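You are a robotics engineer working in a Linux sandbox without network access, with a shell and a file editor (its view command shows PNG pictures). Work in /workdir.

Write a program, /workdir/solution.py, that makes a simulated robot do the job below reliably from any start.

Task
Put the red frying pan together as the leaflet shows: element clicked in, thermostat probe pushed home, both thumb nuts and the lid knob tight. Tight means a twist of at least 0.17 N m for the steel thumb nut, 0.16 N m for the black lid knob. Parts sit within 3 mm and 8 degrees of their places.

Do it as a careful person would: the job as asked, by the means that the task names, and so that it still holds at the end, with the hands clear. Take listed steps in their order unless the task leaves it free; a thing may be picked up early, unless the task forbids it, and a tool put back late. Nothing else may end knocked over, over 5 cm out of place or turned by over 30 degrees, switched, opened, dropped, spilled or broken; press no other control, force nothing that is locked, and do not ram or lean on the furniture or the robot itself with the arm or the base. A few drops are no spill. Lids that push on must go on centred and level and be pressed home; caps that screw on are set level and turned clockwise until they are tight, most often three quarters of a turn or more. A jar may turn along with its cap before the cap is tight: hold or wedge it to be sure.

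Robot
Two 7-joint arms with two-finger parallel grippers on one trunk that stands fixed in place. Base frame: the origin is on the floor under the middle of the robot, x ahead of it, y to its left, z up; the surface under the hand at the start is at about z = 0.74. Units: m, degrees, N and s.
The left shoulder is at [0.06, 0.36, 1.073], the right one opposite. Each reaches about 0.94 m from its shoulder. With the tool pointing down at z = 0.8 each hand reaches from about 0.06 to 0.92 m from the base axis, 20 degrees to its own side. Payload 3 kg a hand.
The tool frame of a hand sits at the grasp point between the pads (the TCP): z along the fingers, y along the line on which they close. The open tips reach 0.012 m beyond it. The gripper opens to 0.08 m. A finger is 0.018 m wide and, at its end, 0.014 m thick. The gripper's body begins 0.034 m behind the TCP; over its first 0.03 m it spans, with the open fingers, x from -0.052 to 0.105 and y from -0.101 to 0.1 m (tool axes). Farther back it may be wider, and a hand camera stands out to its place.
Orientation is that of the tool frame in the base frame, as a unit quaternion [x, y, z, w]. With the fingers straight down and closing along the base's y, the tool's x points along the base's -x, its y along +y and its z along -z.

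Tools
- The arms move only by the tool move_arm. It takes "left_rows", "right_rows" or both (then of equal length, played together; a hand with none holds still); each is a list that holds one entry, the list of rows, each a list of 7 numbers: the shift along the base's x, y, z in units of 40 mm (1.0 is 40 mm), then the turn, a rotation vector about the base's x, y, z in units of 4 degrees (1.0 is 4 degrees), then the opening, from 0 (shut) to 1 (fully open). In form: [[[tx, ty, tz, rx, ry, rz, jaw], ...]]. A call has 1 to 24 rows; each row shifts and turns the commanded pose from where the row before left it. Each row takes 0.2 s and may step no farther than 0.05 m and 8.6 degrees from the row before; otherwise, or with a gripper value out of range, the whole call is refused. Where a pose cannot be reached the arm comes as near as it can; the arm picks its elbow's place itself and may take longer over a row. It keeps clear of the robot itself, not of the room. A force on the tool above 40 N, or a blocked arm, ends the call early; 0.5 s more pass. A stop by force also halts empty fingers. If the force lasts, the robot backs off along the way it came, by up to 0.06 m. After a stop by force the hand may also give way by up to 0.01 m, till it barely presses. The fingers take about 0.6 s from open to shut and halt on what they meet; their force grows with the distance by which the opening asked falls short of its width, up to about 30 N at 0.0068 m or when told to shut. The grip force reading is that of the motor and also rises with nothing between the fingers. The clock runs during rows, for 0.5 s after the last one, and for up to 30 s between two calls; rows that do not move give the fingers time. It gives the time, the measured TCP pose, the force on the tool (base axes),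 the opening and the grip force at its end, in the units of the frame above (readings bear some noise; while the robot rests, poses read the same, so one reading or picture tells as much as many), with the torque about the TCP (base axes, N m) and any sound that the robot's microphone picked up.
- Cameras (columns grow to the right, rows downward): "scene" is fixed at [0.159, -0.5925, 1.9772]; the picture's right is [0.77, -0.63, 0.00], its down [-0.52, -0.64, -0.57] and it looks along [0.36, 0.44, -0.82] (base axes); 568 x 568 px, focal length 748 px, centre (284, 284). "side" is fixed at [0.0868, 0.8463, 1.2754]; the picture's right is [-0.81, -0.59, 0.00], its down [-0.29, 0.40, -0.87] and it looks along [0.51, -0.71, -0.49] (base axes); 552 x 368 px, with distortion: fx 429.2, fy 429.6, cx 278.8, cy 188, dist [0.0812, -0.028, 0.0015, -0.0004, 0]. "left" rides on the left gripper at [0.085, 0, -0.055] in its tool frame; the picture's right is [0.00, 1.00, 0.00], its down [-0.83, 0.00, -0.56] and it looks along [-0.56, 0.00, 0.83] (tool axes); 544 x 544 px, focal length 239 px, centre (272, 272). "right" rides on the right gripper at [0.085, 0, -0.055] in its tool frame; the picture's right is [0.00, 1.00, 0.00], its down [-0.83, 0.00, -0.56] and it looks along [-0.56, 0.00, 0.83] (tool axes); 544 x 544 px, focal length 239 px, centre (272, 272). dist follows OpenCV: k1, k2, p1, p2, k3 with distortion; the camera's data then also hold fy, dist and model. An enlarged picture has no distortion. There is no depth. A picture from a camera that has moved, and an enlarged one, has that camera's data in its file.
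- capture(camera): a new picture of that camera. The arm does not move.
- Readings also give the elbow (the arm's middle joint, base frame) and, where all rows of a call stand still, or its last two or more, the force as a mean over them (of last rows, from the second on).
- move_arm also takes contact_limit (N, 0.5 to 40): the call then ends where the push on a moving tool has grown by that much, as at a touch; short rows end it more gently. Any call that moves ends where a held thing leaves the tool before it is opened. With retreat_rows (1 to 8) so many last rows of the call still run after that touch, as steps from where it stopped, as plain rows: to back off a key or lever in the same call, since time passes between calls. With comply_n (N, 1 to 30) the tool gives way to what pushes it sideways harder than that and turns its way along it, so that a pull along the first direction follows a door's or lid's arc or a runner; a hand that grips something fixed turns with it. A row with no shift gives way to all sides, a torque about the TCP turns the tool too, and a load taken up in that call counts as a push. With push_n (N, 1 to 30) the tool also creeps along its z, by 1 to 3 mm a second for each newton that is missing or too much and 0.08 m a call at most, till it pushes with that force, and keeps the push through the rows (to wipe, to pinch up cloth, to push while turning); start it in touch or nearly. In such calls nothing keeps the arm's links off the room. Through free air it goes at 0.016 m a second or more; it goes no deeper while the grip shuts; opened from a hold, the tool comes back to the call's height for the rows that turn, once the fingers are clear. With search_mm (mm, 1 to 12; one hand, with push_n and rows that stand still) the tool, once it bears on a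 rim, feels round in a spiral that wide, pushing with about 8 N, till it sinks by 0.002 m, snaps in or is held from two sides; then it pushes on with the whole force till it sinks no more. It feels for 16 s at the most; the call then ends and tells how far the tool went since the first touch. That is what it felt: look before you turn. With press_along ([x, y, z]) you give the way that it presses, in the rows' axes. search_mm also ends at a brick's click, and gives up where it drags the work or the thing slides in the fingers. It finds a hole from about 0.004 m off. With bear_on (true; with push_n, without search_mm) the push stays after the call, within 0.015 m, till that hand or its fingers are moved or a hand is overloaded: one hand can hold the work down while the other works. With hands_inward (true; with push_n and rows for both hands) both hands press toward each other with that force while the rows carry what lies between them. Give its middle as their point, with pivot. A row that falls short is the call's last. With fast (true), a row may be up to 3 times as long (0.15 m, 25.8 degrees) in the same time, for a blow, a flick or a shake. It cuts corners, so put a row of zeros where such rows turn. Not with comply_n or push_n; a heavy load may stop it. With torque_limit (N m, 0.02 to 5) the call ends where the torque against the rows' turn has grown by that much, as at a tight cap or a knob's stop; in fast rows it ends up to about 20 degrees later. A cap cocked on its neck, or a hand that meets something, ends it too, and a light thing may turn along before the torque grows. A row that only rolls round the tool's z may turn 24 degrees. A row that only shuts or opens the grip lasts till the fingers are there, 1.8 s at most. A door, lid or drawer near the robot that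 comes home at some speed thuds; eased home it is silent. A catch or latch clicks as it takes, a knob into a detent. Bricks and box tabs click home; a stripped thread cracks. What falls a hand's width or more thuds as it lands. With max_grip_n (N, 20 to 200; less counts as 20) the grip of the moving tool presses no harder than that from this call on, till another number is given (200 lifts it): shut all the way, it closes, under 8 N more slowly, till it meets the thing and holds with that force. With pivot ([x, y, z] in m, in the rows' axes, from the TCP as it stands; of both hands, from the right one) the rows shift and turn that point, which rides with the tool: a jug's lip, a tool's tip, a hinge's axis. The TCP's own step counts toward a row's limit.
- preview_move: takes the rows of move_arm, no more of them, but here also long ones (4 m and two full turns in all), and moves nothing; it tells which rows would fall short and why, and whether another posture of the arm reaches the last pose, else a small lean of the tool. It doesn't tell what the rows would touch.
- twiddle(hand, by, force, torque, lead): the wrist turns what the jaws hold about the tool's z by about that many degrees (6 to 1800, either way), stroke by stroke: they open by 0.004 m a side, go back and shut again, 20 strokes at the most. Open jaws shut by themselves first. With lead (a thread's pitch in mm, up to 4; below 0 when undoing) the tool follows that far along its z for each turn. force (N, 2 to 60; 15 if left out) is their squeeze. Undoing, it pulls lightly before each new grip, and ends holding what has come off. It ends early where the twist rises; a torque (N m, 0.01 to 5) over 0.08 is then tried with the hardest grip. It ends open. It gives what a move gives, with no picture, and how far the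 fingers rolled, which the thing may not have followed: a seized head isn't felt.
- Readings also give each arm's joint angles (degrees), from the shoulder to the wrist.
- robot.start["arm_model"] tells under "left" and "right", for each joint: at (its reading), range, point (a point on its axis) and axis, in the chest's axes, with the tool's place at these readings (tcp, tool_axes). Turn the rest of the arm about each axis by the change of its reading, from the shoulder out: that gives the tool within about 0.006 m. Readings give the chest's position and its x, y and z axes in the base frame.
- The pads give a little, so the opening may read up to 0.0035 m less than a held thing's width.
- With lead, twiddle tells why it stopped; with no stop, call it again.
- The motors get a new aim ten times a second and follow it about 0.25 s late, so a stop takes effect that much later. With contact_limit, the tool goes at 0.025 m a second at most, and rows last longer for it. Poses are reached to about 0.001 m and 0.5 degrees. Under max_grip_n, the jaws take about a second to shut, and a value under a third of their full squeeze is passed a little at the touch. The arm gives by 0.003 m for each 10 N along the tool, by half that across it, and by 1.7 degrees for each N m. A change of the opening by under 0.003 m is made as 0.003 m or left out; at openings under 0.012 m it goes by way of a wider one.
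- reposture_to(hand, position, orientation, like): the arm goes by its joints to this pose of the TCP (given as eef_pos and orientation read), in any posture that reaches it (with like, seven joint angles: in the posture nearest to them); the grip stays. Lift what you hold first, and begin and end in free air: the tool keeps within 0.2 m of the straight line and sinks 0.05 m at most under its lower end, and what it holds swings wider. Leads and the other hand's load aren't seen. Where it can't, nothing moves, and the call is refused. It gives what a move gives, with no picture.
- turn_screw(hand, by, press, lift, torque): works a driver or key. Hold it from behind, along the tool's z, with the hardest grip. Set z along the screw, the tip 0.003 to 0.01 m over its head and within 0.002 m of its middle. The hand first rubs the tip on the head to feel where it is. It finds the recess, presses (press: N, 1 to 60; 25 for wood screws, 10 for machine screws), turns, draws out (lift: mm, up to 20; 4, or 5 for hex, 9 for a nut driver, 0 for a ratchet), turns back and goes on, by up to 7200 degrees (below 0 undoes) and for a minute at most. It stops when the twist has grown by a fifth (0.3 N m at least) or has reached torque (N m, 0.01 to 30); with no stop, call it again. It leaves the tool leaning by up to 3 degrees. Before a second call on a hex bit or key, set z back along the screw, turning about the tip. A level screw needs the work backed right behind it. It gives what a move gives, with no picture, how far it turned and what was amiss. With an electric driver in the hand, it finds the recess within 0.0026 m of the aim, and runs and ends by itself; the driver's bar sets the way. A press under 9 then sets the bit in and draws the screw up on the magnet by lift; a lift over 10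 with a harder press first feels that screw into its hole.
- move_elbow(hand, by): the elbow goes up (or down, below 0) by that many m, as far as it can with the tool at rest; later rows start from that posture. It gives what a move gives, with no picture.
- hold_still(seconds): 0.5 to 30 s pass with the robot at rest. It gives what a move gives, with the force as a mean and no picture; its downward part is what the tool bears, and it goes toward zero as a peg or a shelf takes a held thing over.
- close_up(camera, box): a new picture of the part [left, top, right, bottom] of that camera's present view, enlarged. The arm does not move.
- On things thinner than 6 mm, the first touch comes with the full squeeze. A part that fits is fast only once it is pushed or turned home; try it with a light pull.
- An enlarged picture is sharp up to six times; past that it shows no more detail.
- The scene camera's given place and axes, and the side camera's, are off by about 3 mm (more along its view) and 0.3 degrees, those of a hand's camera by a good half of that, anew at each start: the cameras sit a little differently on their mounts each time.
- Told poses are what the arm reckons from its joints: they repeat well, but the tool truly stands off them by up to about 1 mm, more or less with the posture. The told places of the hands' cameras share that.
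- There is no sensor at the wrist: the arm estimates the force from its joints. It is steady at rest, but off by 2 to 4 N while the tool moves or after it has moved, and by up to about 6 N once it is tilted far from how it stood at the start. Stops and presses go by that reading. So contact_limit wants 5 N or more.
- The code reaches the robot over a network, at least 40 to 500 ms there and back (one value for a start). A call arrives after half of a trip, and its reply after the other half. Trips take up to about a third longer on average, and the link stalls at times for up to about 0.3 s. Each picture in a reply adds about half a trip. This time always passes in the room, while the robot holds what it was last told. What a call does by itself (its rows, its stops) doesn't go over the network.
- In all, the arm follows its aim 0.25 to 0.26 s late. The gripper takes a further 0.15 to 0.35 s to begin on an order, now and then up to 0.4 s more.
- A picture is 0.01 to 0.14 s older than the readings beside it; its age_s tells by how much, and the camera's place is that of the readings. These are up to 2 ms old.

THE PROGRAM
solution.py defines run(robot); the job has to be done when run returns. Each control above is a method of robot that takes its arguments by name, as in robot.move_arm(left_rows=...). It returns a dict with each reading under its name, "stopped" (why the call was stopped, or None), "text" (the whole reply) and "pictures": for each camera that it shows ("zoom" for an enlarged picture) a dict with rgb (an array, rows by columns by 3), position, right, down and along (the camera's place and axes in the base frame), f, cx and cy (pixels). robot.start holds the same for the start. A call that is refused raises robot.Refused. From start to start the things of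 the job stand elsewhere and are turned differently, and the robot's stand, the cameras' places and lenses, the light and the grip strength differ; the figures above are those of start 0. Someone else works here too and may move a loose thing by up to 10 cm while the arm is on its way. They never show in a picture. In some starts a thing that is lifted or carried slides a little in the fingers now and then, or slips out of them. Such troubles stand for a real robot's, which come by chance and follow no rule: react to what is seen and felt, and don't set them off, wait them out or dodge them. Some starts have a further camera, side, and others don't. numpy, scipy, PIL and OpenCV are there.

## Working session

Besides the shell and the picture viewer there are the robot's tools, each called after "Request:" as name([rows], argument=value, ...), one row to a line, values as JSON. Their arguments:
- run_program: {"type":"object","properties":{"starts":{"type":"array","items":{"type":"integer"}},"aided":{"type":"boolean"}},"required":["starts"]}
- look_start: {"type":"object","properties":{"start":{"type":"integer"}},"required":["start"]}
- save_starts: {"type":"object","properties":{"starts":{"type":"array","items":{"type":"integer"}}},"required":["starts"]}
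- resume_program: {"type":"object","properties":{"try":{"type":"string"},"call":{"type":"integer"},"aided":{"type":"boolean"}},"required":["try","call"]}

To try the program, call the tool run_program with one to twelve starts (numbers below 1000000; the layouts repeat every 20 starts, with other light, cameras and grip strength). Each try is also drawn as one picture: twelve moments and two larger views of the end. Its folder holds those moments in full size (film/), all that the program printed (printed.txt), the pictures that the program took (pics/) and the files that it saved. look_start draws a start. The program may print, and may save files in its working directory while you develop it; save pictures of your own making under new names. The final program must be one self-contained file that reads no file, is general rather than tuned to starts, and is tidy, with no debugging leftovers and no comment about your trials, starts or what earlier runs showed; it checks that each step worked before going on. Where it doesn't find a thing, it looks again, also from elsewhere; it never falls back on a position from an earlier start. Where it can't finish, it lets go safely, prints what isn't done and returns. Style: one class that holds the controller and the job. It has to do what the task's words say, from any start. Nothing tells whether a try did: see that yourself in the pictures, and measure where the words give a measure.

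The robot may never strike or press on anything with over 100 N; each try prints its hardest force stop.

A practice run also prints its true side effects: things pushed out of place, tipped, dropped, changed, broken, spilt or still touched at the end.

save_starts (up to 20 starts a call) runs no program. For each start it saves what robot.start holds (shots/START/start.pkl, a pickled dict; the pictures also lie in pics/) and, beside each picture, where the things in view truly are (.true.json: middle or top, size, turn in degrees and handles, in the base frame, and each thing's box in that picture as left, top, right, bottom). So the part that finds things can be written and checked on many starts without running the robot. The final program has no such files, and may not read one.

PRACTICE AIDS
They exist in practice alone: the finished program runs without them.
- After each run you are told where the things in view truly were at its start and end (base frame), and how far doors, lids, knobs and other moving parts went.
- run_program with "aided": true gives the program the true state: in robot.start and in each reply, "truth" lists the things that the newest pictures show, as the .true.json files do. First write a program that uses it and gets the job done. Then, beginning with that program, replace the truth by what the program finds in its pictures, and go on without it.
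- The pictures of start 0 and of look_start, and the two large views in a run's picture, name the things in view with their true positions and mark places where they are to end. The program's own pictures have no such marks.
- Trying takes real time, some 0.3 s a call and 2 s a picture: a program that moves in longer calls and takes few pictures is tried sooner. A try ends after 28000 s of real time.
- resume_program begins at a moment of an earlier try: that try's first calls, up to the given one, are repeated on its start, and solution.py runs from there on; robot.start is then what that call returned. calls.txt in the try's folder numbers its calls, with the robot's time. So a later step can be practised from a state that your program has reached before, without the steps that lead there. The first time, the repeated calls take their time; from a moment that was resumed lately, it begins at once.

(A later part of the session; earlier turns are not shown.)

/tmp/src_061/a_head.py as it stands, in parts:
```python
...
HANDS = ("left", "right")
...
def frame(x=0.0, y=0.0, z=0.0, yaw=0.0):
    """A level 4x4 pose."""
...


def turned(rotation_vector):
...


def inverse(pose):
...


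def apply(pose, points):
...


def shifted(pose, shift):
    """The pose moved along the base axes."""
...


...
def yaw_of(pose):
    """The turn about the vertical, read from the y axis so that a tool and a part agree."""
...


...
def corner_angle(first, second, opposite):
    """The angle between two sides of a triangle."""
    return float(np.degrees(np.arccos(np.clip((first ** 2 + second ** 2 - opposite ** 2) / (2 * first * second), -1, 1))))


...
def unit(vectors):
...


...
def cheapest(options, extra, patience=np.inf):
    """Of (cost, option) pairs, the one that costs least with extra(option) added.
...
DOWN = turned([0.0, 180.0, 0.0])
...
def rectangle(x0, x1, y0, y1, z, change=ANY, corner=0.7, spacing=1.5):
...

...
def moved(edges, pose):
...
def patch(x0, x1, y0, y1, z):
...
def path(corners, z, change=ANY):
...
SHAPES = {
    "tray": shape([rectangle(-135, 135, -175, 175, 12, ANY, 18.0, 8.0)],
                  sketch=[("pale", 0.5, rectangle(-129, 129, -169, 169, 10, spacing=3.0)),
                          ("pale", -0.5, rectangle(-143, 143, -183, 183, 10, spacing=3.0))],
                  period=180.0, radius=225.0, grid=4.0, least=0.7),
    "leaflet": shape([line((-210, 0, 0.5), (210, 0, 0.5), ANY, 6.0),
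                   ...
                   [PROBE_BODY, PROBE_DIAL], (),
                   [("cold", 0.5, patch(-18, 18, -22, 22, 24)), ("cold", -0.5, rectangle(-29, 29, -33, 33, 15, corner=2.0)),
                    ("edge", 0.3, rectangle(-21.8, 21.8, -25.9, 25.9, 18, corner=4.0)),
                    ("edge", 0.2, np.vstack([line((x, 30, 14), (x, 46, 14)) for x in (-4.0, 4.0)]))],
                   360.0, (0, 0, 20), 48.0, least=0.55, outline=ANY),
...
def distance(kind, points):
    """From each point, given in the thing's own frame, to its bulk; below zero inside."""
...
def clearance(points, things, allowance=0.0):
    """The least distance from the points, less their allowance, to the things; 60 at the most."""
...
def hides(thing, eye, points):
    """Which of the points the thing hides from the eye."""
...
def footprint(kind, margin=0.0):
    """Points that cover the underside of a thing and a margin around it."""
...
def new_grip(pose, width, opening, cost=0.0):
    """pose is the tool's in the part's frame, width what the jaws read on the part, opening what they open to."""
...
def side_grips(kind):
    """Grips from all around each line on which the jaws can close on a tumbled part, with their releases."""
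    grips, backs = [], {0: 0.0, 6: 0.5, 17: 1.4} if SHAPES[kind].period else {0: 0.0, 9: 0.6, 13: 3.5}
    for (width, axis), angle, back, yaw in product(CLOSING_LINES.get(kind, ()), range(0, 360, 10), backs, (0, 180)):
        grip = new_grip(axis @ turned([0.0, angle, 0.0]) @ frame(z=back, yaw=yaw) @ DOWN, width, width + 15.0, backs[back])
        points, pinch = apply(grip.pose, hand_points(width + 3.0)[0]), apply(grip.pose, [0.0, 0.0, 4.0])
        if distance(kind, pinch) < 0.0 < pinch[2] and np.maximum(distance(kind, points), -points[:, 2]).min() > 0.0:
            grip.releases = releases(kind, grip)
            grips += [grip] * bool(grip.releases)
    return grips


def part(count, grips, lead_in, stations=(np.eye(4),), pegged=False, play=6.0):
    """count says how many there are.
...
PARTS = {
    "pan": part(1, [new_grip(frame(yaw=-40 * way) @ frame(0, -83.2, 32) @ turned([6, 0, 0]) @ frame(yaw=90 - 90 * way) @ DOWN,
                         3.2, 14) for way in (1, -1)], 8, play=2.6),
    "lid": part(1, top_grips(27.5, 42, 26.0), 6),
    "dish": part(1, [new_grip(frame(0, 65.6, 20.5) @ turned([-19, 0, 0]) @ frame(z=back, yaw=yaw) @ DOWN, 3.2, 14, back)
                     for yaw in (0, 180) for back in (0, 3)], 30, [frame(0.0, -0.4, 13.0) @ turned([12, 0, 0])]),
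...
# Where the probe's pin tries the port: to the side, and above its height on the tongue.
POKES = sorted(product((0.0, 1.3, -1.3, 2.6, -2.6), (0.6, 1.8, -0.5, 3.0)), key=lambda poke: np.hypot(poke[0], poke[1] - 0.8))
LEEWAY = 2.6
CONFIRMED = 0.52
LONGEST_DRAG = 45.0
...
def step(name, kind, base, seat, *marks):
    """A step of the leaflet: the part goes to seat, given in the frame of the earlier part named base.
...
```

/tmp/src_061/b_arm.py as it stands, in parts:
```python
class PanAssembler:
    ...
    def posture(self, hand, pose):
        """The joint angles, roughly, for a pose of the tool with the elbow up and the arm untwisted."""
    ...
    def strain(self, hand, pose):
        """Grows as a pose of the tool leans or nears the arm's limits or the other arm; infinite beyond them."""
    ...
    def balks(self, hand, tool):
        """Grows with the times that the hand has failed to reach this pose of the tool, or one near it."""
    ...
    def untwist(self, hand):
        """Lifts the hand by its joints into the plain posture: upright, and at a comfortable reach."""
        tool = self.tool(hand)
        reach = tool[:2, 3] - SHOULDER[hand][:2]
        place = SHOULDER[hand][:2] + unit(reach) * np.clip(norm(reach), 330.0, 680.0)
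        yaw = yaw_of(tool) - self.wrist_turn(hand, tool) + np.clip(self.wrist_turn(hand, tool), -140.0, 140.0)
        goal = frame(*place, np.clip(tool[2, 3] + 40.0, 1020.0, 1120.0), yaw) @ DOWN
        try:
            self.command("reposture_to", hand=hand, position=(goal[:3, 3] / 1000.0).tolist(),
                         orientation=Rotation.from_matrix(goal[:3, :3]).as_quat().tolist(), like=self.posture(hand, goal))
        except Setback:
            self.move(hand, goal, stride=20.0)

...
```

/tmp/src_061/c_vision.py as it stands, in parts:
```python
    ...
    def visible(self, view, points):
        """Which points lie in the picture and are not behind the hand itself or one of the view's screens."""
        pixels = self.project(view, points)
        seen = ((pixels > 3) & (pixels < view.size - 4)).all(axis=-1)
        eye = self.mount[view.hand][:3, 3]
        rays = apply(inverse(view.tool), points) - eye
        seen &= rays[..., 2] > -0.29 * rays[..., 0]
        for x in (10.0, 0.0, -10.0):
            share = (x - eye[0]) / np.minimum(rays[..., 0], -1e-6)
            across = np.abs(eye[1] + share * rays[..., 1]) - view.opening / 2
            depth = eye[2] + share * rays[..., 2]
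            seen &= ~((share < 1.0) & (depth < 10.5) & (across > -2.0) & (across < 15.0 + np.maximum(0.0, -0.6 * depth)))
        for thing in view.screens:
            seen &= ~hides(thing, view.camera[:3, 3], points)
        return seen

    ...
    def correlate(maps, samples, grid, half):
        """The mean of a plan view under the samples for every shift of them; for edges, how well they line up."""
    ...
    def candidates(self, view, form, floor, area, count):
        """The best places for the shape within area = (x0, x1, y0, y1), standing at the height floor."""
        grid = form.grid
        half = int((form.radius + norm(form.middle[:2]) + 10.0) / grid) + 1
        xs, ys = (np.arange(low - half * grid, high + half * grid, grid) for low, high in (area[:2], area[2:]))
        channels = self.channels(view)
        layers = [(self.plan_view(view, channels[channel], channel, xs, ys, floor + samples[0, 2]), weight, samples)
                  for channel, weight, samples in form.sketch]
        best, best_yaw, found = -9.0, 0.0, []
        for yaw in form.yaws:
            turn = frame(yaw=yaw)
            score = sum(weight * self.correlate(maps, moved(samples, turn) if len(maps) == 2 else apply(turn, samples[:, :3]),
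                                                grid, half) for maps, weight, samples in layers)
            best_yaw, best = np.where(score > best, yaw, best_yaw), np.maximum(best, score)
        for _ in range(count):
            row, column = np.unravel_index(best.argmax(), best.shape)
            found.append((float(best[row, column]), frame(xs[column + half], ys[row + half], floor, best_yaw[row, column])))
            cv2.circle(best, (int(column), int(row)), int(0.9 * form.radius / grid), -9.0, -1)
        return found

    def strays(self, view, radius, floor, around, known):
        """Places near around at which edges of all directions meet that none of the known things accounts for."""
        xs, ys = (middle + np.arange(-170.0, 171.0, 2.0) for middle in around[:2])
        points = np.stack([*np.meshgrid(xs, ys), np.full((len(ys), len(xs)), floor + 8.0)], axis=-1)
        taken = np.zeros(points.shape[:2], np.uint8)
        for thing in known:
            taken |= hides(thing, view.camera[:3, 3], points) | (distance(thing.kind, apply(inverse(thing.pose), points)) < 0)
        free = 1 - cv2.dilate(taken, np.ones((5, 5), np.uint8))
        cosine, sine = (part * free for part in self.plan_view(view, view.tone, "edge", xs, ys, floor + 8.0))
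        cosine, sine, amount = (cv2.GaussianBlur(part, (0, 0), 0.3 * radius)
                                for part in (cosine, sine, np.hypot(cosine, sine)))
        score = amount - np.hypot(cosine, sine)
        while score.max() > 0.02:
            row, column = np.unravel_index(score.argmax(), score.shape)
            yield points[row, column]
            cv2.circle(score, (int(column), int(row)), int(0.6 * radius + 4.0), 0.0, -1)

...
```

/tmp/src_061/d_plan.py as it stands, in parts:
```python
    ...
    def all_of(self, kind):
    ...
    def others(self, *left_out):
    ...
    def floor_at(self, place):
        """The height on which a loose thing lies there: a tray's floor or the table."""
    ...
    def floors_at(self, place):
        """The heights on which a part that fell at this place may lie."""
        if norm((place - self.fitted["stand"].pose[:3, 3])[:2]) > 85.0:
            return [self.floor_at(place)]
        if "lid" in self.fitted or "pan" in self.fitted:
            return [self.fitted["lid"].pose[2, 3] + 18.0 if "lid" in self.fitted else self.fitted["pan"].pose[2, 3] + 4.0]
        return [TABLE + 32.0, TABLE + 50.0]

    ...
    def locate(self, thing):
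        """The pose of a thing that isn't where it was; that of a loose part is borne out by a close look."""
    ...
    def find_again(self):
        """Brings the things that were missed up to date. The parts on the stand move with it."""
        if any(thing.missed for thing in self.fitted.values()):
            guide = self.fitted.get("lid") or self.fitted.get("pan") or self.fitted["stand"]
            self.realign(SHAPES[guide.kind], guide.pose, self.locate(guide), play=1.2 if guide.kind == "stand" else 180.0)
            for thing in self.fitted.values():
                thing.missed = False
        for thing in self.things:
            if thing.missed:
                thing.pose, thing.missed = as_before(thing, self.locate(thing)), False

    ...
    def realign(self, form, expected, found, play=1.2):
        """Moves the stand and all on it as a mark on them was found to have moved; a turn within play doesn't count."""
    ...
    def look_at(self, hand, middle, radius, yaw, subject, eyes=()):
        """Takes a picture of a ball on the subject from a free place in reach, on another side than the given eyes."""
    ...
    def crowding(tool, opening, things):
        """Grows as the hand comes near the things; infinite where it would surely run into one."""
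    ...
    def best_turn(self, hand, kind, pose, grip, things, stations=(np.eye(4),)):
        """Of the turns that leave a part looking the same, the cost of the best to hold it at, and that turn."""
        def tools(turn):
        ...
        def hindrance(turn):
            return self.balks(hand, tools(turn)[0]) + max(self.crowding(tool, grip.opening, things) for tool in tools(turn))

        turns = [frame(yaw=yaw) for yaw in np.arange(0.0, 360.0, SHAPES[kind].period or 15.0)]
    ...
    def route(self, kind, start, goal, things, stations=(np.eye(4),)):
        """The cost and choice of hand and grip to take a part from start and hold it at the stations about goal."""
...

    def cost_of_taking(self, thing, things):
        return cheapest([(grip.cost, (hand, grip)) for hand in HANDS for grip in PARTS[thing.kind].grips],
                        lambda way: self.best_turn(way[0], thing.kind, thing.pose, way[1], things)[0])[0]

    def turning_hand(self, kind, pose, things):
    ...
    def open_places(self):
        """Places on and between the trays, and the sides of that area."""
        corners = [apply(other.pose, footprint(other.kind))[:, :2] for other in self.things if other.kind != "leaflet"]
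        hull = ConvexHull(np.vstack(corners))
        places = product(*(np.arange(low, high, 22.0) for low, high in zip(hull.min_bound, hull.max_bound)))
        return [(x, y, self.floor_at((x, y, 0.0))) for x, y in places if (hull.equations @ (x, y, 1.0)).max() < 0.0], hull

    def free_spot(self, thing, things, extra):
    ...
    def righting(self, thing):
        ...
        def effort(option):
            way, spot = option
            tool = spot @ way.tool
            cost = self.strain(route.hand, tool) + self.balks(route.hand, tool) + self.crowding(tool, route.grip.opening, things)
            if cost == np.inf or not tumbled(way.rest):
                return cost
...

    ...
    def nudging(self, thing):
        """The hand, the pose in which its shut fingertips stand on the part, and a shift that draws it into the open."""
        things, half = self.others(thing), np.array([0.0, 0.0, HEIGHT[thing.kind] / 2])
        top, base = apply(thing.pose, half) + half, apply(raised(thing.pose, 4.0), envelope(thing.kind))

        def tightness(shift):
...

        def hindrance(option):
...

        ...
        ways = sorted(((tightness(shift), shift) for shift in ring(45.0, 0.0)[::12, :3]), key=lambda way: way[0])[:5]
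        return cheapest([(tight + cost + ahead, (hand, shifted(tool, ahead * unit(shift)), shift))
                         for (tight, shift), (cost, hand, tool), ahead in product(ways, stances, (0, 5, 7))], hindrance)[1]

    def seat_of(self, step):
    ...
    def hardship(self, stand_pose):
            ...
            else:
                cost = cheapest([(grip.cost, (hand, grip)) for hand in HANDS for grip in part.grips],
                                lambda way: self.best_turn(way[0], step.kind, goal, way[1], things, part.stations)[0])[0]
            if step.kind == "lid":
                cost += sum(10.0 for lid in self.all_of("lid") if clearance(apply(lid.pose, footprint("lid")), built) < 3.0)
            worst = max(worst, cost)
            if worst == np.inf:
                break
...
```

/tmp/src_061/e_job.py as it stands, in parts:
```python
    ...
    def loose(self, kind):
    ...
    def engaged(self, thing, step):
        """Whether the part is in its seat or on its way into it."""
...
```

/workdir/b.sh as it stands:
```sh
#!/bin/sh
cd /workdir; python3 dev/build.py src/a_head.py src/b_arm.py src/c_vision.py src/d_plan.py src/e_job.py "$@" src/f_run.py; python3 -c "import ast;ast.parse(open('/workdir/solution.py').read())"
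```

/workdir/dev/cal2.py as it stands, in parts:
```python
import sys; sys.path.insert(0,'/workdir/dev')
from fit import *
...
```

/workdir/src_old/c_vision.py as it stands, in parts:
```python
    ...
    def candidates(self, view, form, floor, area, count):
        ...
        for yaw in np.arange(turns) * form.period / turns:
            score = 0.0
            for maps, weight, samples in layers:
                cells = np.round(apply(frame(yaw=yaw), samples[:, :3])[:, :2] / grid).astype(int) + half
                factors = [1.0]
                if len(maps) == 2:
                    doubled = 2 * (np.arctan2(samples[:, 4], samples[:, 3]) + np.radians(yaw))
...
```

```bash
cd /workdir; head -c 29000 src/e_job.py
```

```text
    # ------------------------------------------------------------ handling things

    def use(self, hand):
        """Makes this the hand at work, with the other one out of its way."""
        if self.hand not in (None, hand):
            self.travel(self.hand, PARKING[self.hand])
        self.hand = hand

    def headroom(self, hand, tool):
        points, allowance = hand_points(round(self.jaw[hand]))
        points = apply(tool, points)
        if self.load:
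            points = np.vstack([points, apply(tool @ self.held, envelope(self.load.kind))])
            allowance = np.pad(allowance, (0, len(points) - len(allowance)))
        return min(clearance(points, self.others(), allowance), points[:, 2].min() - TABLE)

    def travel(self, hand, goal, tolerance=3.0):
        """Goes to the goal on the lowest way that keeps clear of all that is known."""
        if self.twisted(hand) and not self.load:
            self.rise(hand, max(0.0, 1040.0 - self.tool(hand)[2, 3]))
            with suppress(Setback):
                self.untwist(hand)
        start = self.tool(hand)
        for height in min(start[2, 3], goal[2, 3]) + np.arange(0.0, 330.0, 15.0):
            up, over = (raised(pose, max(0.0, height - pose[2, 3])) for pose in (start, goal))
            if all(self.headroom(hand, tool) > 20.0 for tool in (up, *self.between(hand, up, over, 20.0))):
                break
        self.go(hand, up, over, goal, stride=28.0 if self.load else 38.0, tolerance=tolerance)

    def rise(self, hand, height):
        self.go(hand, raised(self.tool(hand), height), stride=12.0)

    def lower(self, hand, tool, above):
        """Brings the empty hand from the pose above down to the pose tool, unless it meets something."""
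        self.go(hand, above, tolerance=0.5)
        self.move(hand, tool, stride=5.0, contact_limit=8.0)
        if norm((self.tool(hand) - tool)[:3, 3]) > 2.5:
            self.balked.append((hand, tool))
            raise Setback(f"the {hand} hand met something on its way down")

    def remeasure(self, thing, views):
        before, thing.pose = thing.pose, as_before(thing, self.confirm(thing, views, thing.kind, thing.pose))
        if norm(rotation_between(before, thing.pose)) > 20.0:
            raise Setback(f"the {thing.kind} lies otherwise than it seemed")

    def approach(self, hand, thing, grip):
        """Measures the thing from two sides and brings the open fingers around it."""
        kind, form = thing.kind, SHAPES[thing.kind]
        self.use(hand)
        self.grip, self.jaw[hand] = grip, grip.opening
        above = raised(grip.pose, HEIGHT[kind] - grip.pose[2, 3] + FINGERTIP + 20.0)
        if tumbled(thing.pose):
            above = grip.pose @ frame(z=-55.0)
        last_eye = (thing.pose @ above @ CAMERA_MOUNT)[:3, 3]
        views = [self.look_at(hand, apply(thing.pose, form.middle), form.radius, yaw_of(thing.pose @ above), thing, [last_eye])]
        self.remeasure(thing, views)
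        self.travel(hand, thing.pose @ above)
        self.remeasure(thing, [*views, self.look(hand, apply(thing.pose, form.middle), form.radius, thing)])
        self.lower(hand, thing.pose @ grip.pose, thing.pose @ above)

    def grasp(self, hand, thing, grip):
        self.approach(hand, thing, grip)
        if not self.close_on(hand, grip.width):
            thing.missed = True
            self.set_jaw(hand, grip.opening)
            raise Setback(f"the fingers missed the {thing.kind}")
        self.load, self.held = thing, inverse(self.tool(hand)) @ thing.pose

    def fetch(self, thing, route):
        thing.pose = thing.pose @ route.take
        self.grasp(route.hand, thing, route.grip)
        if thing.kind == "probe":
            self.draw_out(route.hand)
        self.rise(route.hand, 35.0)
        self.check_load(route.hand)

    def draw_out(self, hand):
        """Draws the held probe back if its pin is in the port."""
        seat = self.seat_of(STEPS[-1])
        x, y, z = apply(inverse(seat), self.load.pose[:3, 3])
        if max(abs(x), abs(z)) < 8.0 and -27.0 < y < 5.0:
            self.move(hand, shifted(self.tool(hand), (-29.0 - y) * seat[:3, 1]), stride=3.0)

    def check_load(self, hand):
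        """Measures how the load sits in the fingers, in which it may have slid."""
        kind, form = self.load.kind, SHAPES[self.load.kind]
        if not self.holds(hand, self.grip.width):
            raise Setback(f"the {kind} slipped out of the fingers")
        view = self.close_up(hand, apply(self.tool(hand) @ self.held, form.middle), form.radius + 12.0)
        spread = PINCHED if self.grip.width < 6.0 else GRIPPED
        pose, support = self.best_fit([view], kind, view.tool @ self.held, spread, view.tool, 50)
        if support > 0.5:
            self.held = inverse(view.tool) @ pose
        if support <= 0.5 or tilt_of(self.grip.pose @ self.held) > 20.0:
            raise Setback(f"the {kind} has shifted in the fingers")

    def carrying(self, pose):
        """The pose of the tool that puts the load at this pose."""
        return pose @ inverse(self.held)

    def load_pose(self):
        return self.tool(self.hand) @ self.held

    def touch_down(self, hand, goal, lead_in):
        """Brings the load over the goal and lowers it until it bears."""
        self.travel(hand, self.carrying(raised(goal, lead_in + 24.0)))
        self.check_load(hand)
        self.go(hand, *(self.carrying(raised(goal, lead_in + height)) for height in (24.0, 6.0)),
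                stride=8.0, tolerance=0.45)
        self.move(hand, self.carrying(raised(goal, -4.0)), stride=2.0, contact_limit=6.0)

    def height_over(self, goal):
        return self.load_pose()[2, 3] - goal[2, 3]

    def let_go(self, hand):
        thing, self.load.pose, self.load = self.load, self.load_pose(), None
        self.set_jaw(hand, self.grip.opening)
        top = apply(thing.pose, envelope(thing.kind))[:, 2].max()
        self.rise(hand, top - self.tool(hand)[2, 3] + FINGERTIP + 12.0)

    def set_aside(self, thing, step, then):
        """Moves a part to a place from where it can be taken to its seat when the things stand as they will then."""
        now, kind, seat = self.others(thing), thing.kind, assembled(self.fitted["stand"].pose)[step.name].pose

        def effort(spot):
            onward = self.route(kind, spot, seat, then, PARTS[kind].stations)[0]
            return np.inf if onward > AWKWARD - 2.0 else onward + self.route(kind, thing.pose, spot, now)[0] - taking

        taking = self.cost_of_taking(thing, now)
        spot = None if taking == np.inf else self.free_spot(thing, now + then, effort)
        if spot is None:
            return False
        _, route = self.route(kind, thing.pose, spot, now)
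        self.fetch(thing, route)
        self.touch_down(route.hand, spot @ route.put, 2.0)
        self.let_go(route.hand)
        return True

    def turn_up(self, thing):
        """Sets a tumbled part down again as near to upright as the hand can, and looks how it lies then."""
        route, tool = self.righting(thing)
        if tool is None:
            return False
        thing.pose = thing.pose @ route.take
        self.grasp(route.hand, thing, route.grip)
        self.rise(route.hand, 45.0)
        self.travel(route.hand, raised(tool, 25.0))
        self.set_down(route.hand, 28.0)
        self.find_again()
        return True

    def nudge(self, thing):
        """Draws a part that no grip can get at into the open, under the shut fingertips."""
        choice = self.cost_of_taking(thing, self.others(thing)) > AWKWARD and self.nudging(thing)
        if not choice:
            return False
        hand, tool, shift = choice
        self.use(hand)
        self.jaw[hand] = 0.0
        self.travel(hand, raised(tool, 30.0))
        self.move(hand, raised(tool, -10.0), stride=3.0, contact_limit=6.0)
        thing.pose, thing.missed = shifted(thing.pose, shift / 2), True
        self.press(hand, 8.0)
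        self.move(hand, shifted(self.tool(hand), shift), stride=3.0, push_n=8.0, press_along=[0.0, 0.0, -1.0])
        self.rise(hand, 50.0)
        self.find_again()
        return True

    def back_off(self):
        """After a setback: lifts the hand and sets down what it holds, or notes that it fell."""
        hand, thing = self.hand, self.load
        self.play(hand, self.still(hand, 5))
        if thing and self.opening(hand) < 0.5 * self.grip.width:
            x, y, _ = self.load_pose()[:3, 3]
            thing.pose = frame(x, y, self.floor_at((x, y, 0.0)), yaw_of(self.load_pose()))
            thing.missed, self.load = True, None
        try:
            self.rise(hand, np.clip(1100.0 - self.tool(hand)[2, 3], 0.0, 40.0))
        except Setback:
            self.untwist(hand)
        if self.load:
            held = new_grip(inverse(self.held), self.grip.width, self.grip.opening)

            def best_turn(spot):
                return self.best_turn(hand, thing.kind, spot, held, self.others())

            spot = self.free_spot(thing, self.others(), lambda spot: best_turn(spot)[0])
            spot = thing.pose if spot is None else spot @ best_turn(spot)[1]
            self.travel(hand, self.carrying(raised(spot, 40.0)))
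            self.set_down(hand, 52.0)

    def set_down(self, hand, depth):
        """Lowers the load by depth, or until it bears, and lets it go."""
        self.move(hand, raised(self.tool(hand), -depth), stride=3.0, contact_limit=6.0)
        self.load.missed = True
        self.let_go(hand)

    def persist(self, action, *arguments, tries=12):
        """Runs an action, and after each setback runs it anew."""
        for remaining in reversed(range(tries)):
            try:
                if self.unsettled:
                    self.back_off()
                    self.unsettled = False
                self.find_again()
                return action(*arguments)
            except Setback as setback:
                self.unsettled = True
                if not remaining:
                    raise
                print(f"Trying again: {setback}")

    # ------------------------------------------------------------ getting ready

    def measure_stand(self):
        """Measures the stand as a whole or, once the pan may hide it, by its port."""
        stand, name = self.fitted["stand"], "port" if "element" in self.fitted else "stand"
        views = self.look_twice(self.nearest_hand(apply(stand.pose, SHAPES[name].middle)), name, stand.pose, 0.0, stand)
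        self.realign(SHAPES[name], stand.pose, self.confirm(stand, views, name, stand.pose), play=0.0)

    def place_stand(self):
        """Draws the stand a little way if a step would be out of reach or too near the leaflet."""
        stand = self.fitted["stand"]
        for _ in range(3):
            self.measure_stand()
            if "pan" in self.fitted:
                return
            trays = self.all_of("tray")

            def cost(shift):
                pose = shifted(stand.pose, shift)
                if shift.any() and min(clearance(apply(pose, footprint("stand")), self.others(*self.fitted.values(), *trays)),
                                       clearance(apply(pose, ring(80.0, 0.0)[:, :3]), trays)) < 3.0:
                    return np.inf
                return max(0.0, self.hardship(pose) - 3.0)

            shifts = [np.array([x, y, 0.0]) for x, y in product(np.arange(-42.0, 43.0, 6.0), repeat=2)]
            _, shift = cheapest([(0.02 * norm(shift) + 0.7 * shift.any(), shift) for shift in shifts
                                 if norm(self.dragged + shift) < LONGEST_DRAG], cost)
            if shift is None or not shift.any():
                return
            self.drag_stand(shift)

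    def drag_stand(self, shift):
        """Pinches the stand's wall on the leading side and slides it over the table."""
        stand, options = self.fitted["stand"], []
        for hand, angle, yaw in product(HANDS, (90, 60, 120, 35, 145, -35, -145, -55, -125), (90, -90)):
            tool = stand.pose @ frame(yaw=angle) @ frame(83.0, 0.0, 60.0, yaw) @ DOWN
            lead = unit((tool - stand.pose)[:2, 3]) @ unit(shift[:2])
            options.append((self.strain(hand, tool) + 4.0 * (1.0 - lead), (hand, tool)))
        _, choice = cheapest(options, lambda option: self.crowding(option[1], 34, self.others(stand)))
        if choice is None:
            return
        hand, tool = choice
        self.use(hand)
        self.jaw[hand] = 34.0
        self.travel(hand, raised(tool, 45.0))
        self.lower(hand, tool, raised(tool, 45.0))
        if self.close_on(hand, 18.0):
            self.move(hand, shifted(tool, shift), stride=3.0, rest=3)
            shift = (self.tool(hand) - tool)[:3, 3] * (1.0, 1.0, 0.0)
            self.dragged += shift
            self.realign(SHAPES["stand"], stand.pose, shifted(stand.pose, shift))
        self.set_jaw(hand, 34.0)
        self.rise(hand, 45.0)

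    def loose(self, kind):
        return [thing for thing in self.others(*self.fitted.values()) if thing.kind == kind]

    def clear_the_way(self):
        """Sets aside the small parts that the growing pan would shut in."""
        whole = list(assembled(self.fitted["stand"].pose).values())
        for index, step in reversed(list(enumerate(STEPS))):
            if step.kind in (later.kind for later in STEPS[index + 1:]) or SPAN[step.kind] > 60.0:
                continue
            gone = {earlier.kind for earlier in STEPS[:index]} - {step.kind}
            for thing in self.loose(step.kind):
                then = whole[:index + 1] + [other for other in self.others(thing, *self.fitted.values())
                                            if other.kind not in gone]
                if self.cost_of_taking(thing, then) > 4.0:
                    self.set_aside(thing, step, then)

    def make_room(self):
        """Sees to it that all can be done where the stand is, at first and whenever it has been moved."""
        stand = self.fitted["stand"]
        if self.planned_for is None or norm((stand.pose - self.planned_for)[:2, 3]) > 15.0:
            self.place_stand()
            self.clear_the_way()
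            self.planned_for = stand.pose.copy()

    # ------------------------------------------------------------ the steps of the leaflet

    def aim(self, hand, step, yaw):
        """Measures the marks by which a step finds its seat."""
        views = None
        for name, bearer, offset in step.marks:
            thing = self.fitted[bearer]
            views = views or self.look_twice(hand, name, thing.pose @ offset, yaw, thing)
            expected = thing.pose @ offset
            found = self.confirm(thing, views, name, expected, SETTLING if name == "handle" else LEVEL)
            self.realign(SHAPES[name], expected, found)

    def prepare(self, thing, step):
        """The route of the part to its seat, once it has been given a handier place or attitude if it needs one."""
        for remaining in reversed(range(6)):
            cost, route = self.route(step.kind, thing.pose, self.seat_of(step), self.others(thing), PARTS[step.kind].stations)
            if cost < AWKWARD or not remaining:
                break
            if not (tumbled(thing.pose) and self.turn_up(thing) or self.set_aside(thing, step, self.others(thing))
                    or self.nudge(thing)):
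                break
        if not route:
            raise Setback(f"no hand can take the {step.name} to its place")
        return route

    def bring(self, thing, step):
        """Takes the part to its first station."""
        part, route = PARTS[step.kind], self.prepare(thing, step)
        hand = route.hand
        self.use(hand)
        if self.on_stand(thing.pose[:3, 3]) and thing.pose[2, 3] > TABLE + 10.0:
            self.fetch(thing, route)
        for _ in range(3):
            self.aim(hand, step, yaw_of(self.seat_of(step) @ route.put @ route.grip.pose))
            if not self.load:
                self.fetch(thing, route)
            goal = self.seat_of(step) @ route.put @ part.stations[0]
            self.touch_down(hand, goal, part.lead_in)
            for options in ({}, {"search_mm": 4.0})[:1 + part.pegged]:
                if self.height_over(goal) > LEEWAY:
                    self.press(hand, 8.0, **options)
            if step.kind == "nut" and self.height_over(goal) < -1.5:
                self.feel_thread(hand, goal)
            if self.height_over(goal) < LEEWAY:
                return
            self.rise(hand, part.lead_in + 20.0)
        raise Setback(f"the {step.name} doesn't go down into its place")

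    def feel_thread(self, hand, goal):
        """A nut that slides down its stud is the wrong way up; it is set down to be turned over."""
        self.press(hand, 6.0)
        if self.height_over(goal) < -3.5:
            nut = self.load
            self.back_off()
            nut.pose = nut.pose @ NUT_REVERSED
            raise Setback("the nut is the wrong way up")

    def take_hold(self, thing, step):
        """Grasps a part that is already on its way into its seat."""
        _, route = self.route(step.kind, thing.pose, self.seat_of(step), self.others(thing))
        if not route:
            raise Setback(f"no hand can get at the {step.name}")
        thing.pose = thing.pose @ route.take
        self.grasp(route.hand, thing, route.grip)

    def draw_over_socket(self, hand):
        """Draws the tilted dish until the low side of its hole meets the socket, so that the high side falls past it."""
        self.move(hand, shifted(self.tool(hand), 2.2 * levelled(self.load_pose())[:3, 1]), stride=0.8, rest=2)

    def clicked(self):
        return any("snap" in sound or "click" in sound for sound in self.sounds)

    def click_in(self, hand):
        """Presses the held element down harder and harder. True once its catch has been heard."""
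        for newtons in (15.0, 22.0, 27.0, 30.0):
            if not self.clicked():
                self.press(hand, newtons)
        if not self.clicked():
            self.move(hand, raised(self.tool(hand), -11.0), stride=1.5, rest=3)
        return self.clicked()

    def way_left(self, seat):
        return (seat - self.load_pose())[:3, 3] @ seat[:3, 1]

    def find_port(self, hand, seat):
        """Slides the held probe along the tongue and pokes about the port until the pin goes in."""
        across, along = seat[:3, :2].T
        x, y, _ = apply(inverse(seat), self.load_pose()[:3, 3])
        start = shifted(self.tool(hand), -x * across - (y + PORT_DEPTH + 4.5) * along)
        for aside, up in POKES:
            before = shifted(start, aside * across + (0.0, 0.0, up))
            self.go(hand, before, stride=3.0, tolerance=0.4)
            for _ in range(3):
                self.move(hand, shifted(before, 11.0 * along), stride=1.0, contact_limit=6.0)
                if self.way_left(seat) < PORT_DEPTH - 3.5:
                    return
                if self.way_left(seat) < PORT_DEPTH + 1.0:
                    break
        self.go(hand, start, stride=3.0)
        raise Setback("the probe doesn't find the port")

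    def push_home(self, hand, step):
        """Pushes the held probe into the port, harder and harder. True once it goes no farther."""
        seat = self.seat_of(step)
        if self.way_left(seat) > PORT_DEPTH - 3.5:
            self.find_port(hand, seat)
        for newtons in (8.0, 11.0, 14.0, 18.0, 22.0, 26.0):
            before = self.way_left(seat)
            self.press(hand, newtons, seat[:3, 1], rows=6 if before < 3.0 else 16)
            left = self.way_left(seat)
            if left < -2.0 or (newtons > 10.0 and left < 1.5 and before - left < 0.7):
                return True
        return False

    def tighten(self, thing, step):
        """Runs a nut or the knob down its stud and wrings it. True if it is tight."""
        _, choice = self.turning_hand(step.kind, thing.pose, self.others(thing))
        if choice is None:
            raise Setback(f"no hand has room to turn the {step.name}")
        hand, turn = choice
        thing.pose = levelled(thing.pose) @ turn
        self.approach(hand, thing, PARTS[step.kind].grips[0])
        if not self.engaged(thing, step):
            raise Setback(f"the {step.name} isn't on its stud")
        thing.pose, bottom = levelled(thing.pose), self.seat_of(step)[2, 3]
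        thread = np.clip(thing.pose[2, 3] - bottom, 0.5, PARTS[step.kind].stations[0][2, 3]) + 1.5
        tight = resisted = False
        for _ in range(int(360.0 * thread / PITCH / STROKE)):
            rolled, stopped = self.twiddle(hand, TIGHT) if step.kind == "nut" else self.turn_knob(hand)
            thing.pose[2, 3] = max(bottom, thing.pose[2, 3] - PITCH * rolled / 360.0)
            self.go(hand, thing.pose @ self.grip.pose, stride=5.0, tolerance=0.8)
            tight, resisted = stopped and resisted and rolled < 0.6 * STROKE, stopped
            if tight:
                break
        if step.kind == "nut":
            self.twiddle(hand, 3.0 * TIGHT)
        else:
            tight = self.wring_knob(hand) or tight
        self.rise(hand, 30.0)
        return tight

    def twiddle(self, hand, torque):
        """Turns what lies between the jaws by a stroke. Gives the angle and whether the twist reached torque."""
        reply = self.command("twiddle", hand=hand, by=STROKE, force=60.0, lead=PITCH, torque=torque)
        self.set_jaw(hand, self.grip.opening)
        if reply["stopped"] and "torque" not in reply["stopped"]:
            raise Setback("the turning was stopped by force")
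        return reply["fingers rolled"], bool(reply["stopped"])

    def roll(self, hand, angle, stride, **options):
        """Turns the hand clockwise about the vertical. True if the limit on the torque stopped it."""
        count = int(np.ceil(angle / stride))
        self.play(hand, [self.row(hand, DOWN, frame(yaw=-angle / count) @ DOWN)] * count, **options)
        return "torque" in (self.reading["stopped"] or "")

    def bear_on_knob(self, hand):
        """The lid would spin with its knob, so the hand presses it into the pan while it turns."""
        if not self.close_on(hand, self.grip.width):
            self.set_jaw(hand, self.grip.opening)
            raise Setback("the fingers missed the knob")
        self.press(hand, BEARING_DOWN["push_n"], rows=6)

    def turn_knob(self, hand):
        """Turns the knob by a stroke. Gives the angle and whether the twist stopped it."""
        start = self.tool(hand)
        self.bear_on_knob(hand)
        stopped = self.roll(hand, STROKE, 6.0, **BEARING_DOWN)
        self.set_jaw(hand, self.grip.opening)
        return abs(wrap(yaw_of(start) - yaw_of(self.tool(hand)))), stopped

    def wring_knob(self, hand):
        """Gives the last twist slowly. True if it reaches its limit, or the lid takes enough of it to slip."""
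        def twist(**options):
            readings = []
            for _ in range(6):
                if self.roll(hand, 5.0, 2.0, **options):
                    return np.inf
                readings.append(self.reading[f"{hand}_wrist_torque"][2])
            return np.mean(readings)

        idle = twist()
        self.bear_on_knob(hand)
        tight = self.roll(hand, 26.0, 2.0, **BEARING_DOWN) or twist(**BEARING_DOWN) - idle > 0.2
        self.set_jaw(hand, self.grip.opening)
        return tight

    def misplacement(self, thing, step):
        return apply(inverse(self.seat_of(step)), thing.pose[:3, 3])

    def engaged(self, thing, step):
        """Whether the part is in its seat or on its way into it."""
        part, (x, y, z) = PARTS[step.kind], self.misplacement(thing, step)
        behind, above = part.stations[0][1:3, 3]
        turn = wrap(yaw_of(thing.pose) - yaw_of(self.seat_of(step)), SHAPES[step.kind].period or 1e-6)
        return (np.hypot(x, y - np.clip(y, behind, 0.0)) < part.play and -4.0 < z < above + LEEWAY
                and abs(turn) < 7.0 and tilt_of(thing.pose) < 7.0)

    def seated(self, thing, step):
        _, y, z = self.misplacement(thing, step)
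        return self.engaged(thing, step) and z < LEEWAY and y > -PARTS[step.kind].play

    def inspect(self, thing, step):
        """Measures the part that was let go. True if it sits in its seat."""
        seat, hand = self.seat_of(step), self.hand
        views = self.look_twice(hand, step.kind, thing.pose, yaw_of(self.tool(hand)), thing)
        expected = frame(*thing.pose[:2, 3], seat[2, 3], yaw_of(thing.pose))
        thing.pose = self.confirm(thing, views, step.kind, expected, LEVEL if step.kind in SCREWS else SETTLING)
        if step.kind == "probe" or not self.seated(thing, step):
            self.measure_stand()
        return self.seated(thing, step)

    def fit_part(self, step):
        self.make_room()
        thing, fast = self.choose(step), True
        if not (self.engaged if step.kind in SCREWS + PUSH_FITS else self.seated)(thing, step):
            self.bring(thing, step)
        if step.kind in PUSH_FITS:
            if not self.load:
                self.take_hold(thing, step)
            fast = self.click_in(self.hand) if step.kind == "element" else self.push_home(self.hand, step)
        if self.load and step.kind == "dish":
            self.draw_over_socket(self.hand)
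        if self.load:
            self.let_go(self.hand)
        if step.kind in SCREWS:
            fast = self.tighten(thing, step)
        if not self.inspect(thing, step):
            raise Setback(f"the {step.name} doesn't sit right")
        if not fast:
            raise Setback(f"the {step.name} isn't fast yet")
        thing.pose = frame(*thing.pose[:2, 3], self.seat_of(step)[2, 3], yaw_of(thing.pose))
        self.fitted[step.name], self.sounds = thing, []

    def choose(self, step):
        """The loose part that is on its way into the step's seat, or else the one that is easiest to take there."""
        def cost(thing):
            if self.engaged(thing, step):
                return -1.0
            return self.route(step.kind, thing.pose, self.seat_of(step), self.others(thing), PARTS[step.kind].stations)[0]

        return min(self.loose(step.kind), key=cost)

    def calibrate_hands(self):
        """Calibrates both hand cameras, against another background if the first won't do."""
        for hand in reversed(HANDS):
            self.use(hand)
            for x, y in SURVEY_PLACES[hand]:
                if self.calibrate(hand):
                    break
                self.travel(hand, frame(x, y, 1085.0) @ DOWN)

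    def work(self):
        try:
            self.persist(self.calibrate_hands, tries=2)
            self.persist(self.take_stock, tries=2)
            for step in STEPS:
                self.persist(self.fit_part, step)
        except Setback as setback:
            print(f"Not done: {', '.join(step.name for step in STEPS if step.name not in self.fitted)} ({setback})")
        self.leave()

    def leave(self):
        """Lets go of what is still held and takes the hand away."""
        for attempt in range(4):
            with suppress(Setback):
                if self.load and attempt > 1:
                    self.set_down(self.hand, self.load_pose()[2, 3] - TABLE + 8.0)
                if self.unsettled:
                    self.back_off()
                return self.travel(self.hand, PARKING[self.hand])
            self.unsettled = True
```

```bash
cd /workdir; tail -c +29001 src/e_job.py; cat src/f_run.py
```

```text
def run(robot):
    PanAssembler(robot).work()
```

```bash
cd /workdir; cat dev/ed.py; cat > /tmp/wrap.py <<'EOF'
import sys
sys.path.insert(0,'/workdir/dev')
def edit(f,*pairs):
    s=open(f).read()
    for a,b in pairs:
        assert s.count(a)==1,(f,a,s.count(a))
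        s=s.replace(a,b)
    open(f,'w').write(s)
edit('src/a_head.py',
("""    return float(np.degrees(np.arccos(np.clip((first ** 2 + second ** 2 - opposite ** 2) / (2 * first * second), -1, 1))))
""","""    cosine = (first ** 2 + second ** 2 - opposite ** 2) / (2 * first * second)
    return float(np.degrees(np.arccos(np.clip(cosine, -1, 1))))
"""),
("""                   [("cold", 0.5, patch(-18, 18, -22, 22, 24)), ("cold", -0.5, rectangle(-29, 29, -33, 33, 15, corner=2.0)),
""","""                   [("cold", 0.5, patch(-18, 18, -22, 22, 24)),
                    ("cold", -0.5, rectangle(-29, 29, -33, 33, 15, corner=2.0)),
"""),
("""        grip = new_grip(axis @ turned([0.0, angle, 0.0]) @ frame(z=back, yaw=yaw) @ DOWN, width, width + 15.0, backs[back])
""","""        pose = axis @ turned([0.0, angle, 0.0]) @ frame(z=back, yaw=yaw) @ DOWN
        grip = new_grip(pose, width, width + 15.0, backs[back])
"""),
("""    "pan": part(1, [new_grip(frame(yaw=-40 * way) @ frame(0, -83.2, 32) @ turned([6, 0, 0]) @ frame(yaw=90 - 90 * way) @ DOWN,
                         3.2, 14) for way in (1, -1)], 8, play=2.6),
""","""    "pan": part(1, [new_grip(frame(yaw=-40 * way) @ frame(0, -83.2, 32) @ turned([6, 0, 0])
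                             @ frame(yaw=90 - 90 * way) @ DOWN, 3.2, 14) for way in (1, -1)], 8, play=2.6),
"""),
("""POKES = sorted(product((0.0, 1.3, -1.3, 2.6, -2.6), (0.6, 1.8, -0.5, 3.0)), key=lambda poke: np.hypot(poke[0], poke[1] - 0.8))
""","""POKES = sorted(product((0.0, 1.3, -1.3, 2.6, -2.6), (0.6, 1.8, -0.5, 3.0)),
               key=lambda poke: np.hypot(poke[0], poke[1] - 0.8))
"""))
edit('src/b_arm.py',
("""                         orientation=Rotation.from_matrix(goal[:3, :3]).as_quat().tolist(), like=self.posture(hand, goal))
""","""                         orientation=Rotation.from_matrix(goal[:3, :3]).as_quat().tolist(),
                         like=self.posture(hand, goal))
"""))
edit('src/c_vision.py',
("""            seen &= ~((share < 1.0) & (depth < 10.5) & (across > -2.0) & (across < 15.0 + np.maximum(0.0, -0.6 * depth)))
""","""            thickness = 15.0 + np.maximum(0.0, -0.6 * depth)
            seen &= ~((share < 1.0) & (depth < 10.5) & (across > -2.0) & (across < thickness))
"""),
("""            score = sum(weight * self.correlate(maps, moved(samples, turn) if len(maps) == 2 else apply(turn, samples[:, :3]),
                                                grid, half) for maps, weight, samples in layers)
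""","""            score = 0
            for maps, weight, samples in layers:
                placed = moved(samples, turn) if len(maps) == 2 else apply(turn, samples[:, :3])
                score = score + weight * self.correlate(maps, placed, grid, half)
"""),
("""            found.append((float(best[row, column]), frame(xs[column + half], ys[row + half], floor, best_yaw[row, column])))
""","""            found.append((float(best[row, column]),
                          frame(xs[column + half], ys[row + half], floor, best_yaw[row, column])))
"""),
("""            taken |= hides(thing, view.camera[:3, 3], points) | (distance(thing.kind, apply(inverse(thing.pose), points)) < 0)
""","""            taken |= hides(thing, view.camera[:3, 3], points)
            taken |= distance(thing.kind, apply(inverse(thing.pose), points)) < 0
"""))
edit('src/d_plan.py',
("""        if "lid" in self.fitted or "pan" in self.fitted:
            return [self.fitted["lid"].pose[2, 3] + 18.0 if "lid" in self.fitted else self.fitted["pan"].pose[2, 3] + 4.0]
""","""        if "lid" in self.fitted:
            return [self.fitted["lid"].pose[2, 3] + 18.0]
        if "pan" in self.fitted:
            return [self.fitted["pan"].pose[2, 3] + 4.0]
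"""),
("""            self.realign(SHAPES[guide.kind], guide.pose, self.locate(guide), play=1.2 if guide.kind == "stand" else 180.0)
""","""            play = 1.2 if guide.kind == "stand" else 180.0
            self.realign(SHAPES[guide.kind], guide.pose, self.locate(guide), play)
"""),
("""            return self.balks(hand, tools(turn)[0]) + max(self.crowding(tool, grip.opening, things) for tool in tools(turn))
""","""            poses = tools(turn)
            return self.balks(hand, poses[0]) + max(self.crowding(tool, grip.opening, things) for tool in poses)
"""),
("""        return [(x, y, self.floor_at((x, y, 0.0))) for x, y in places if (hull.equations @ (x, y, 1.0)).max() < 0.0], hull
""","""        inside = [(x, y) for x, y in places if (hull.equations @ (x, y, 1.0)).max() < 0.0]
        return [(x, y, self.floor_at((x, y, 0.0))) for x, y in inside], hull
"""),
("""            cost = self.strain(route.hand, tool) + self.balks(route.hand, tool) + self.crowding(tool, route.grip.opening, things)
""","""            cost = (self.strain(route.hand, tool) + self.balks(route.hand, tool)
                    + self.crowding(tool, route.grip.opening, things))
"""),
('''        """The hand, the pose in which its shut fingertips stand on the part, and a shift that draws it into the open."""
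''','''        """The hand, the pose in which its shut fingertips stand on the part, and a shift that draws it clear."""
'''),
("""        return cheapest([(tight + cost + ahead, (hand, shifted(tool, ahead * unit(shift)), shift))
                         for (tight, shift), (cost, hand, tool), ahead in product(ways, stances, (0, 5, 7))], hindrance)[1]
""","""        options = [(tight + cost + ahead, (hand, shifted(tool, ahead * unit(shift)), shift))
                   for (tight, shift), (cost, hand, tool), ahead in product(ways, stances, (0, 5, 7))]
        return cheapest(options, hindrance)[1]
"""),
("""                cost = cheapest([(grip.cost, (hand, grip)) for hand in HANDS for grip in part.grips],
                                lambda way: self.best_turn(way[0], step.kind, goal, way[1], things, part.stations)[0])[0]
""","""                cost = self.cost_of_holding(step.kind, goal, things, part.stations)
"""),
("""                cost += sum(10.0 for lid in self.all_of("lid") if clearance(apply(lid.pose, footprint("lid")), built) < 3.0)
""","""                cost += sum(10.0 for lid in self.all_of("lid")
                            if clearance(apply(lid.pose, footprint("lid")), built) < 3.0)
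"""),
("""    def cost_of_taking(self, thing, things):
        return cheapest([(grip.cost, (hand, grip)) for hand in HANDS for grip in PARTS[thing.kind].grips],
                        lambda way: self.best_turn(way[0], thing.kind, thing.pose, way[1], things)[0])[0]
""","""    def cost_of_holding(self, kind, pose, things, stations=(np.eye(4),)):
        return cheapest([(grip.cost, (hand, grip)) for hand in HANDS for grip in PARTS[kind].grips],
                        lambda way: self.best_turn(way[0], kind, pose, way[1], things, stations)[0])[0]

    def cost_of_taking(self, thing, things):
        return self.cost_of_holding(thing.kind, thing.pose, things)
"""))
edit('src/e_job.py',
("""        views = [self.look_at(hand, apply(thing.pose, form.middle), form.radius, yaw_of(thing.pose @ above), thing, [last_eye])]
""","""        middle = apply(thing.pose, form.middle)
        views = [self.look_at(hand, middle, form.radius, yaw_of(thing.pose @ above), thing, [last_eye])]
"""),
("""            trays = self.all_of("tray")

""","""            trays = self.all_of("tray")
            around = self.others(*self.fitted.values(), *trays)

"""),
("""                if shift.any() and min(clearance(apply(pose, footprint("stand")), self.others(*self.fitted.values(), *trays)),
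""","""                if shift.any() and min(clearance(apply(pose, footprint("stand")), around),
"""),
("""            cost, route = self.route(step.kind, thing.pose, self.seat_of(step), self.others(thing), PARTS[step.kind].stations)
""","""            cost, route = self.route_to_seat(thing, step)
"""),
("""    def prepare(self, thing, step):
""","""    def route_to_seat(self, thing, step):
        return self.route(step.kind, thing.pose, self.seat_of(step), self.others(thing), PARTS[step.kind].stations)

    def prepare(self, thing, step):
"""),
('''        """Draws the tilted dish until the low side of its hole meets the socket, so that the high side falls past it."""
''','''        """Draws the tilted dish till the low side of its hole meets the socket, so the high side falls past it."""
'''),
("""        def cost(thing):
            if self.engaged(thing, step):
                return -1.0
            return self.route(step.kind, thing.pose, self.seat_of(step), self.others(thing), PARTS[step.kind].stations)[0]

        return min(self.loose(step.kind), key=cost)
""","""        return min(self.loose(step.kind),
                   key=lambda thing: -1.0 if self.engaged(thing, step) else self.route_to_seat(thing, step)[0])
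"""))
EOF
python3 /tmp/wrap.py && ./b.sh && awk 'length>120{print FILENAME": "FNR": "length}' solution.py; wc -l solution.py; python3 -m pyflakes solution.py 2>&1 | head; diff /tmp/solution_clean_061.py solution.py | grep -c '^[<>]'
```

```text
def edit(path, *pairs):
    path='/workdir/src/'+path if '/' not in path else path
    s=open(path).read()
    for a,b in pairs:
        assert s.count(a)==1,(path,a[:70],s.count(a))
        s=s.replace(a,b)
    open(path,'w').write(s)
def between(path,a,b,new):
    path='/workdir/src/'+path if '/' not in path else path
    s=open(path).read(); assert s.count(a)==1,(a,s.count(a)); i=s.index(a); j=s.index(b,i+1)
    open(path,'w').write(s[:i]+new+s[j:])
2047 solution.py
python3.13: No module named pyflakes
93
```

```bash
cd /workdir/dev; time python3 t_plan.py "range(0,20,4)" 2>&1 | tail -20; cd ..; grep -n "print(\|open(\|import " solution.py; grep -n -i "truth\|start [0-9]\|trial run\|debug" solution.py
```

```text
L 0
  DRAG [-12.  12.   0.]
  hard 2.7 7 dish:l c1.3 | element:l lean180 c0.3 | pan:l c0.0 | handle:r lean180 c0.0 | handle:l lean180 c0.8 | nut:r lean180 high c0.0 | turn r | nut:r lean166 high c0.0 | turn l | lid:r lean180 c0.0 | knob:r lean180 c0.3 | turn r | probe:l lean180 c0.0 | 9
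L 4
  hard 1.7 1 dish:l c1.3 | element:r lean180 c0.3 | pan:l c0.0 | handle:r lean180 c0.0 | handle:l lean180 c1.5 | nut:r lean180 high c0.0 | turn r | nut:r lean180 high c0.0 | turn r | lid:r lean180 c0.0 | knob:r lean180 c0.0 | turn r | probe:l lean180 c0.0 | 3
L 8
nut:r lean180 high c0.0 ASIDE[588.4  12.3] |   hard 1.7 8 dish:l c1.3 | element:l lean180 c0.3 | pan:l c0.0 | handle:l lean180 c0.0 | handle:l lean180 c0.8 | nut:r lean180 high c0.0 | turn r | nut:l lean180 c1.2 | turn l | lid:r lean180 c0.0 | knob:l lean180 c0.8 | turn l | probe:l lean180 c0.0 | 10
L 12
nut:r lean180 c1.4 ASIDE[ 599.8 -215.4] | nut:r lean180 high c0.0 ASIDE[ 533.8 -237.4] |   hard 1.7 9 dish:l c1.3 | element:r lean180 c0.3 | pan:l c0.0 | handle:l lean180 c0.0 | handle:l lean180 c1.5 | nut:r lean180 high c0.0 | turn r | nut:r lean180 c1.5 | turn r | lid:r lean180 c0.0 | knob:r lean166 c0.4 | turn r | probe:l lean180 c0.0 | 11
L 16
nut:l lean180 high c0.0 ASIDE[456.5 260.3] |   hard 1.7 9 dish:l c1.3 | element:l lean180 c0.3 | pan:l c0.0 | handle:r lean180 c0.5 | handle:l lean180 c0.8 | nut:r lean180 high c0.0 | turn r | nut:l lean180 high c0.0 | turn l | lid:r lean180 c0.0 | knob:l lean180 c0.9 | turn l | probe:l lean180 c0.0 | 11
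6:from contextlib import suppress
7:from functools import lru_cache
8:from itertools import islice, product
9:from types import SimpleNamespace
11:import cv2
12:import numpy as np
13:from scipy.linalg import block_diag
14:from scipy.spatial import ConvexHull
15:from scipy.spatial.transform import Rotation
441:def footprint(kind, margin=0.0):
451:    return np.vstack([footprint(kind), footprint(kind) + (0.0, 0.0, HEIGHT[kind])])
1382:        corners = [apply(other.pose, footprint(other.kind))[:, :2] for other in self.things if other.kind != "leaflet"]
1393:            points = apply(spot, footprint(thing.kind, 12.0))
1476:                            if clearance(apply(lid.pose, footprint("lid")), built) < 3.0)
1693:                print(f"Trying again: {setback}")
1715:                if shift.any() and min(clearance(apply(pose, footprint("stand")), around),
2031:            print(f"Not done: {', '.join(step.name for step in STEPS if step.name not in self.fitted)} ({setback})")
real	0m44.958s
user	0m44.725s
sys	0m0.140s
```

```bash
cd /workdir; ./b.sh; wc -l solution.py; md5sum solution.py; cp solution.py /tmp/solution_final_a.py; cp -r src /tmp/src_final_a; tail -5 solution.py; ls runs | tail -3
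```

```text
2047 solution.py
98c6b089ca552c9fa8ac428841de9fe3  solution.py
            self.unsettled = True


def run(robot):
    PanAssembler(robot).work()
061_start211
061_start212
061_start213
```

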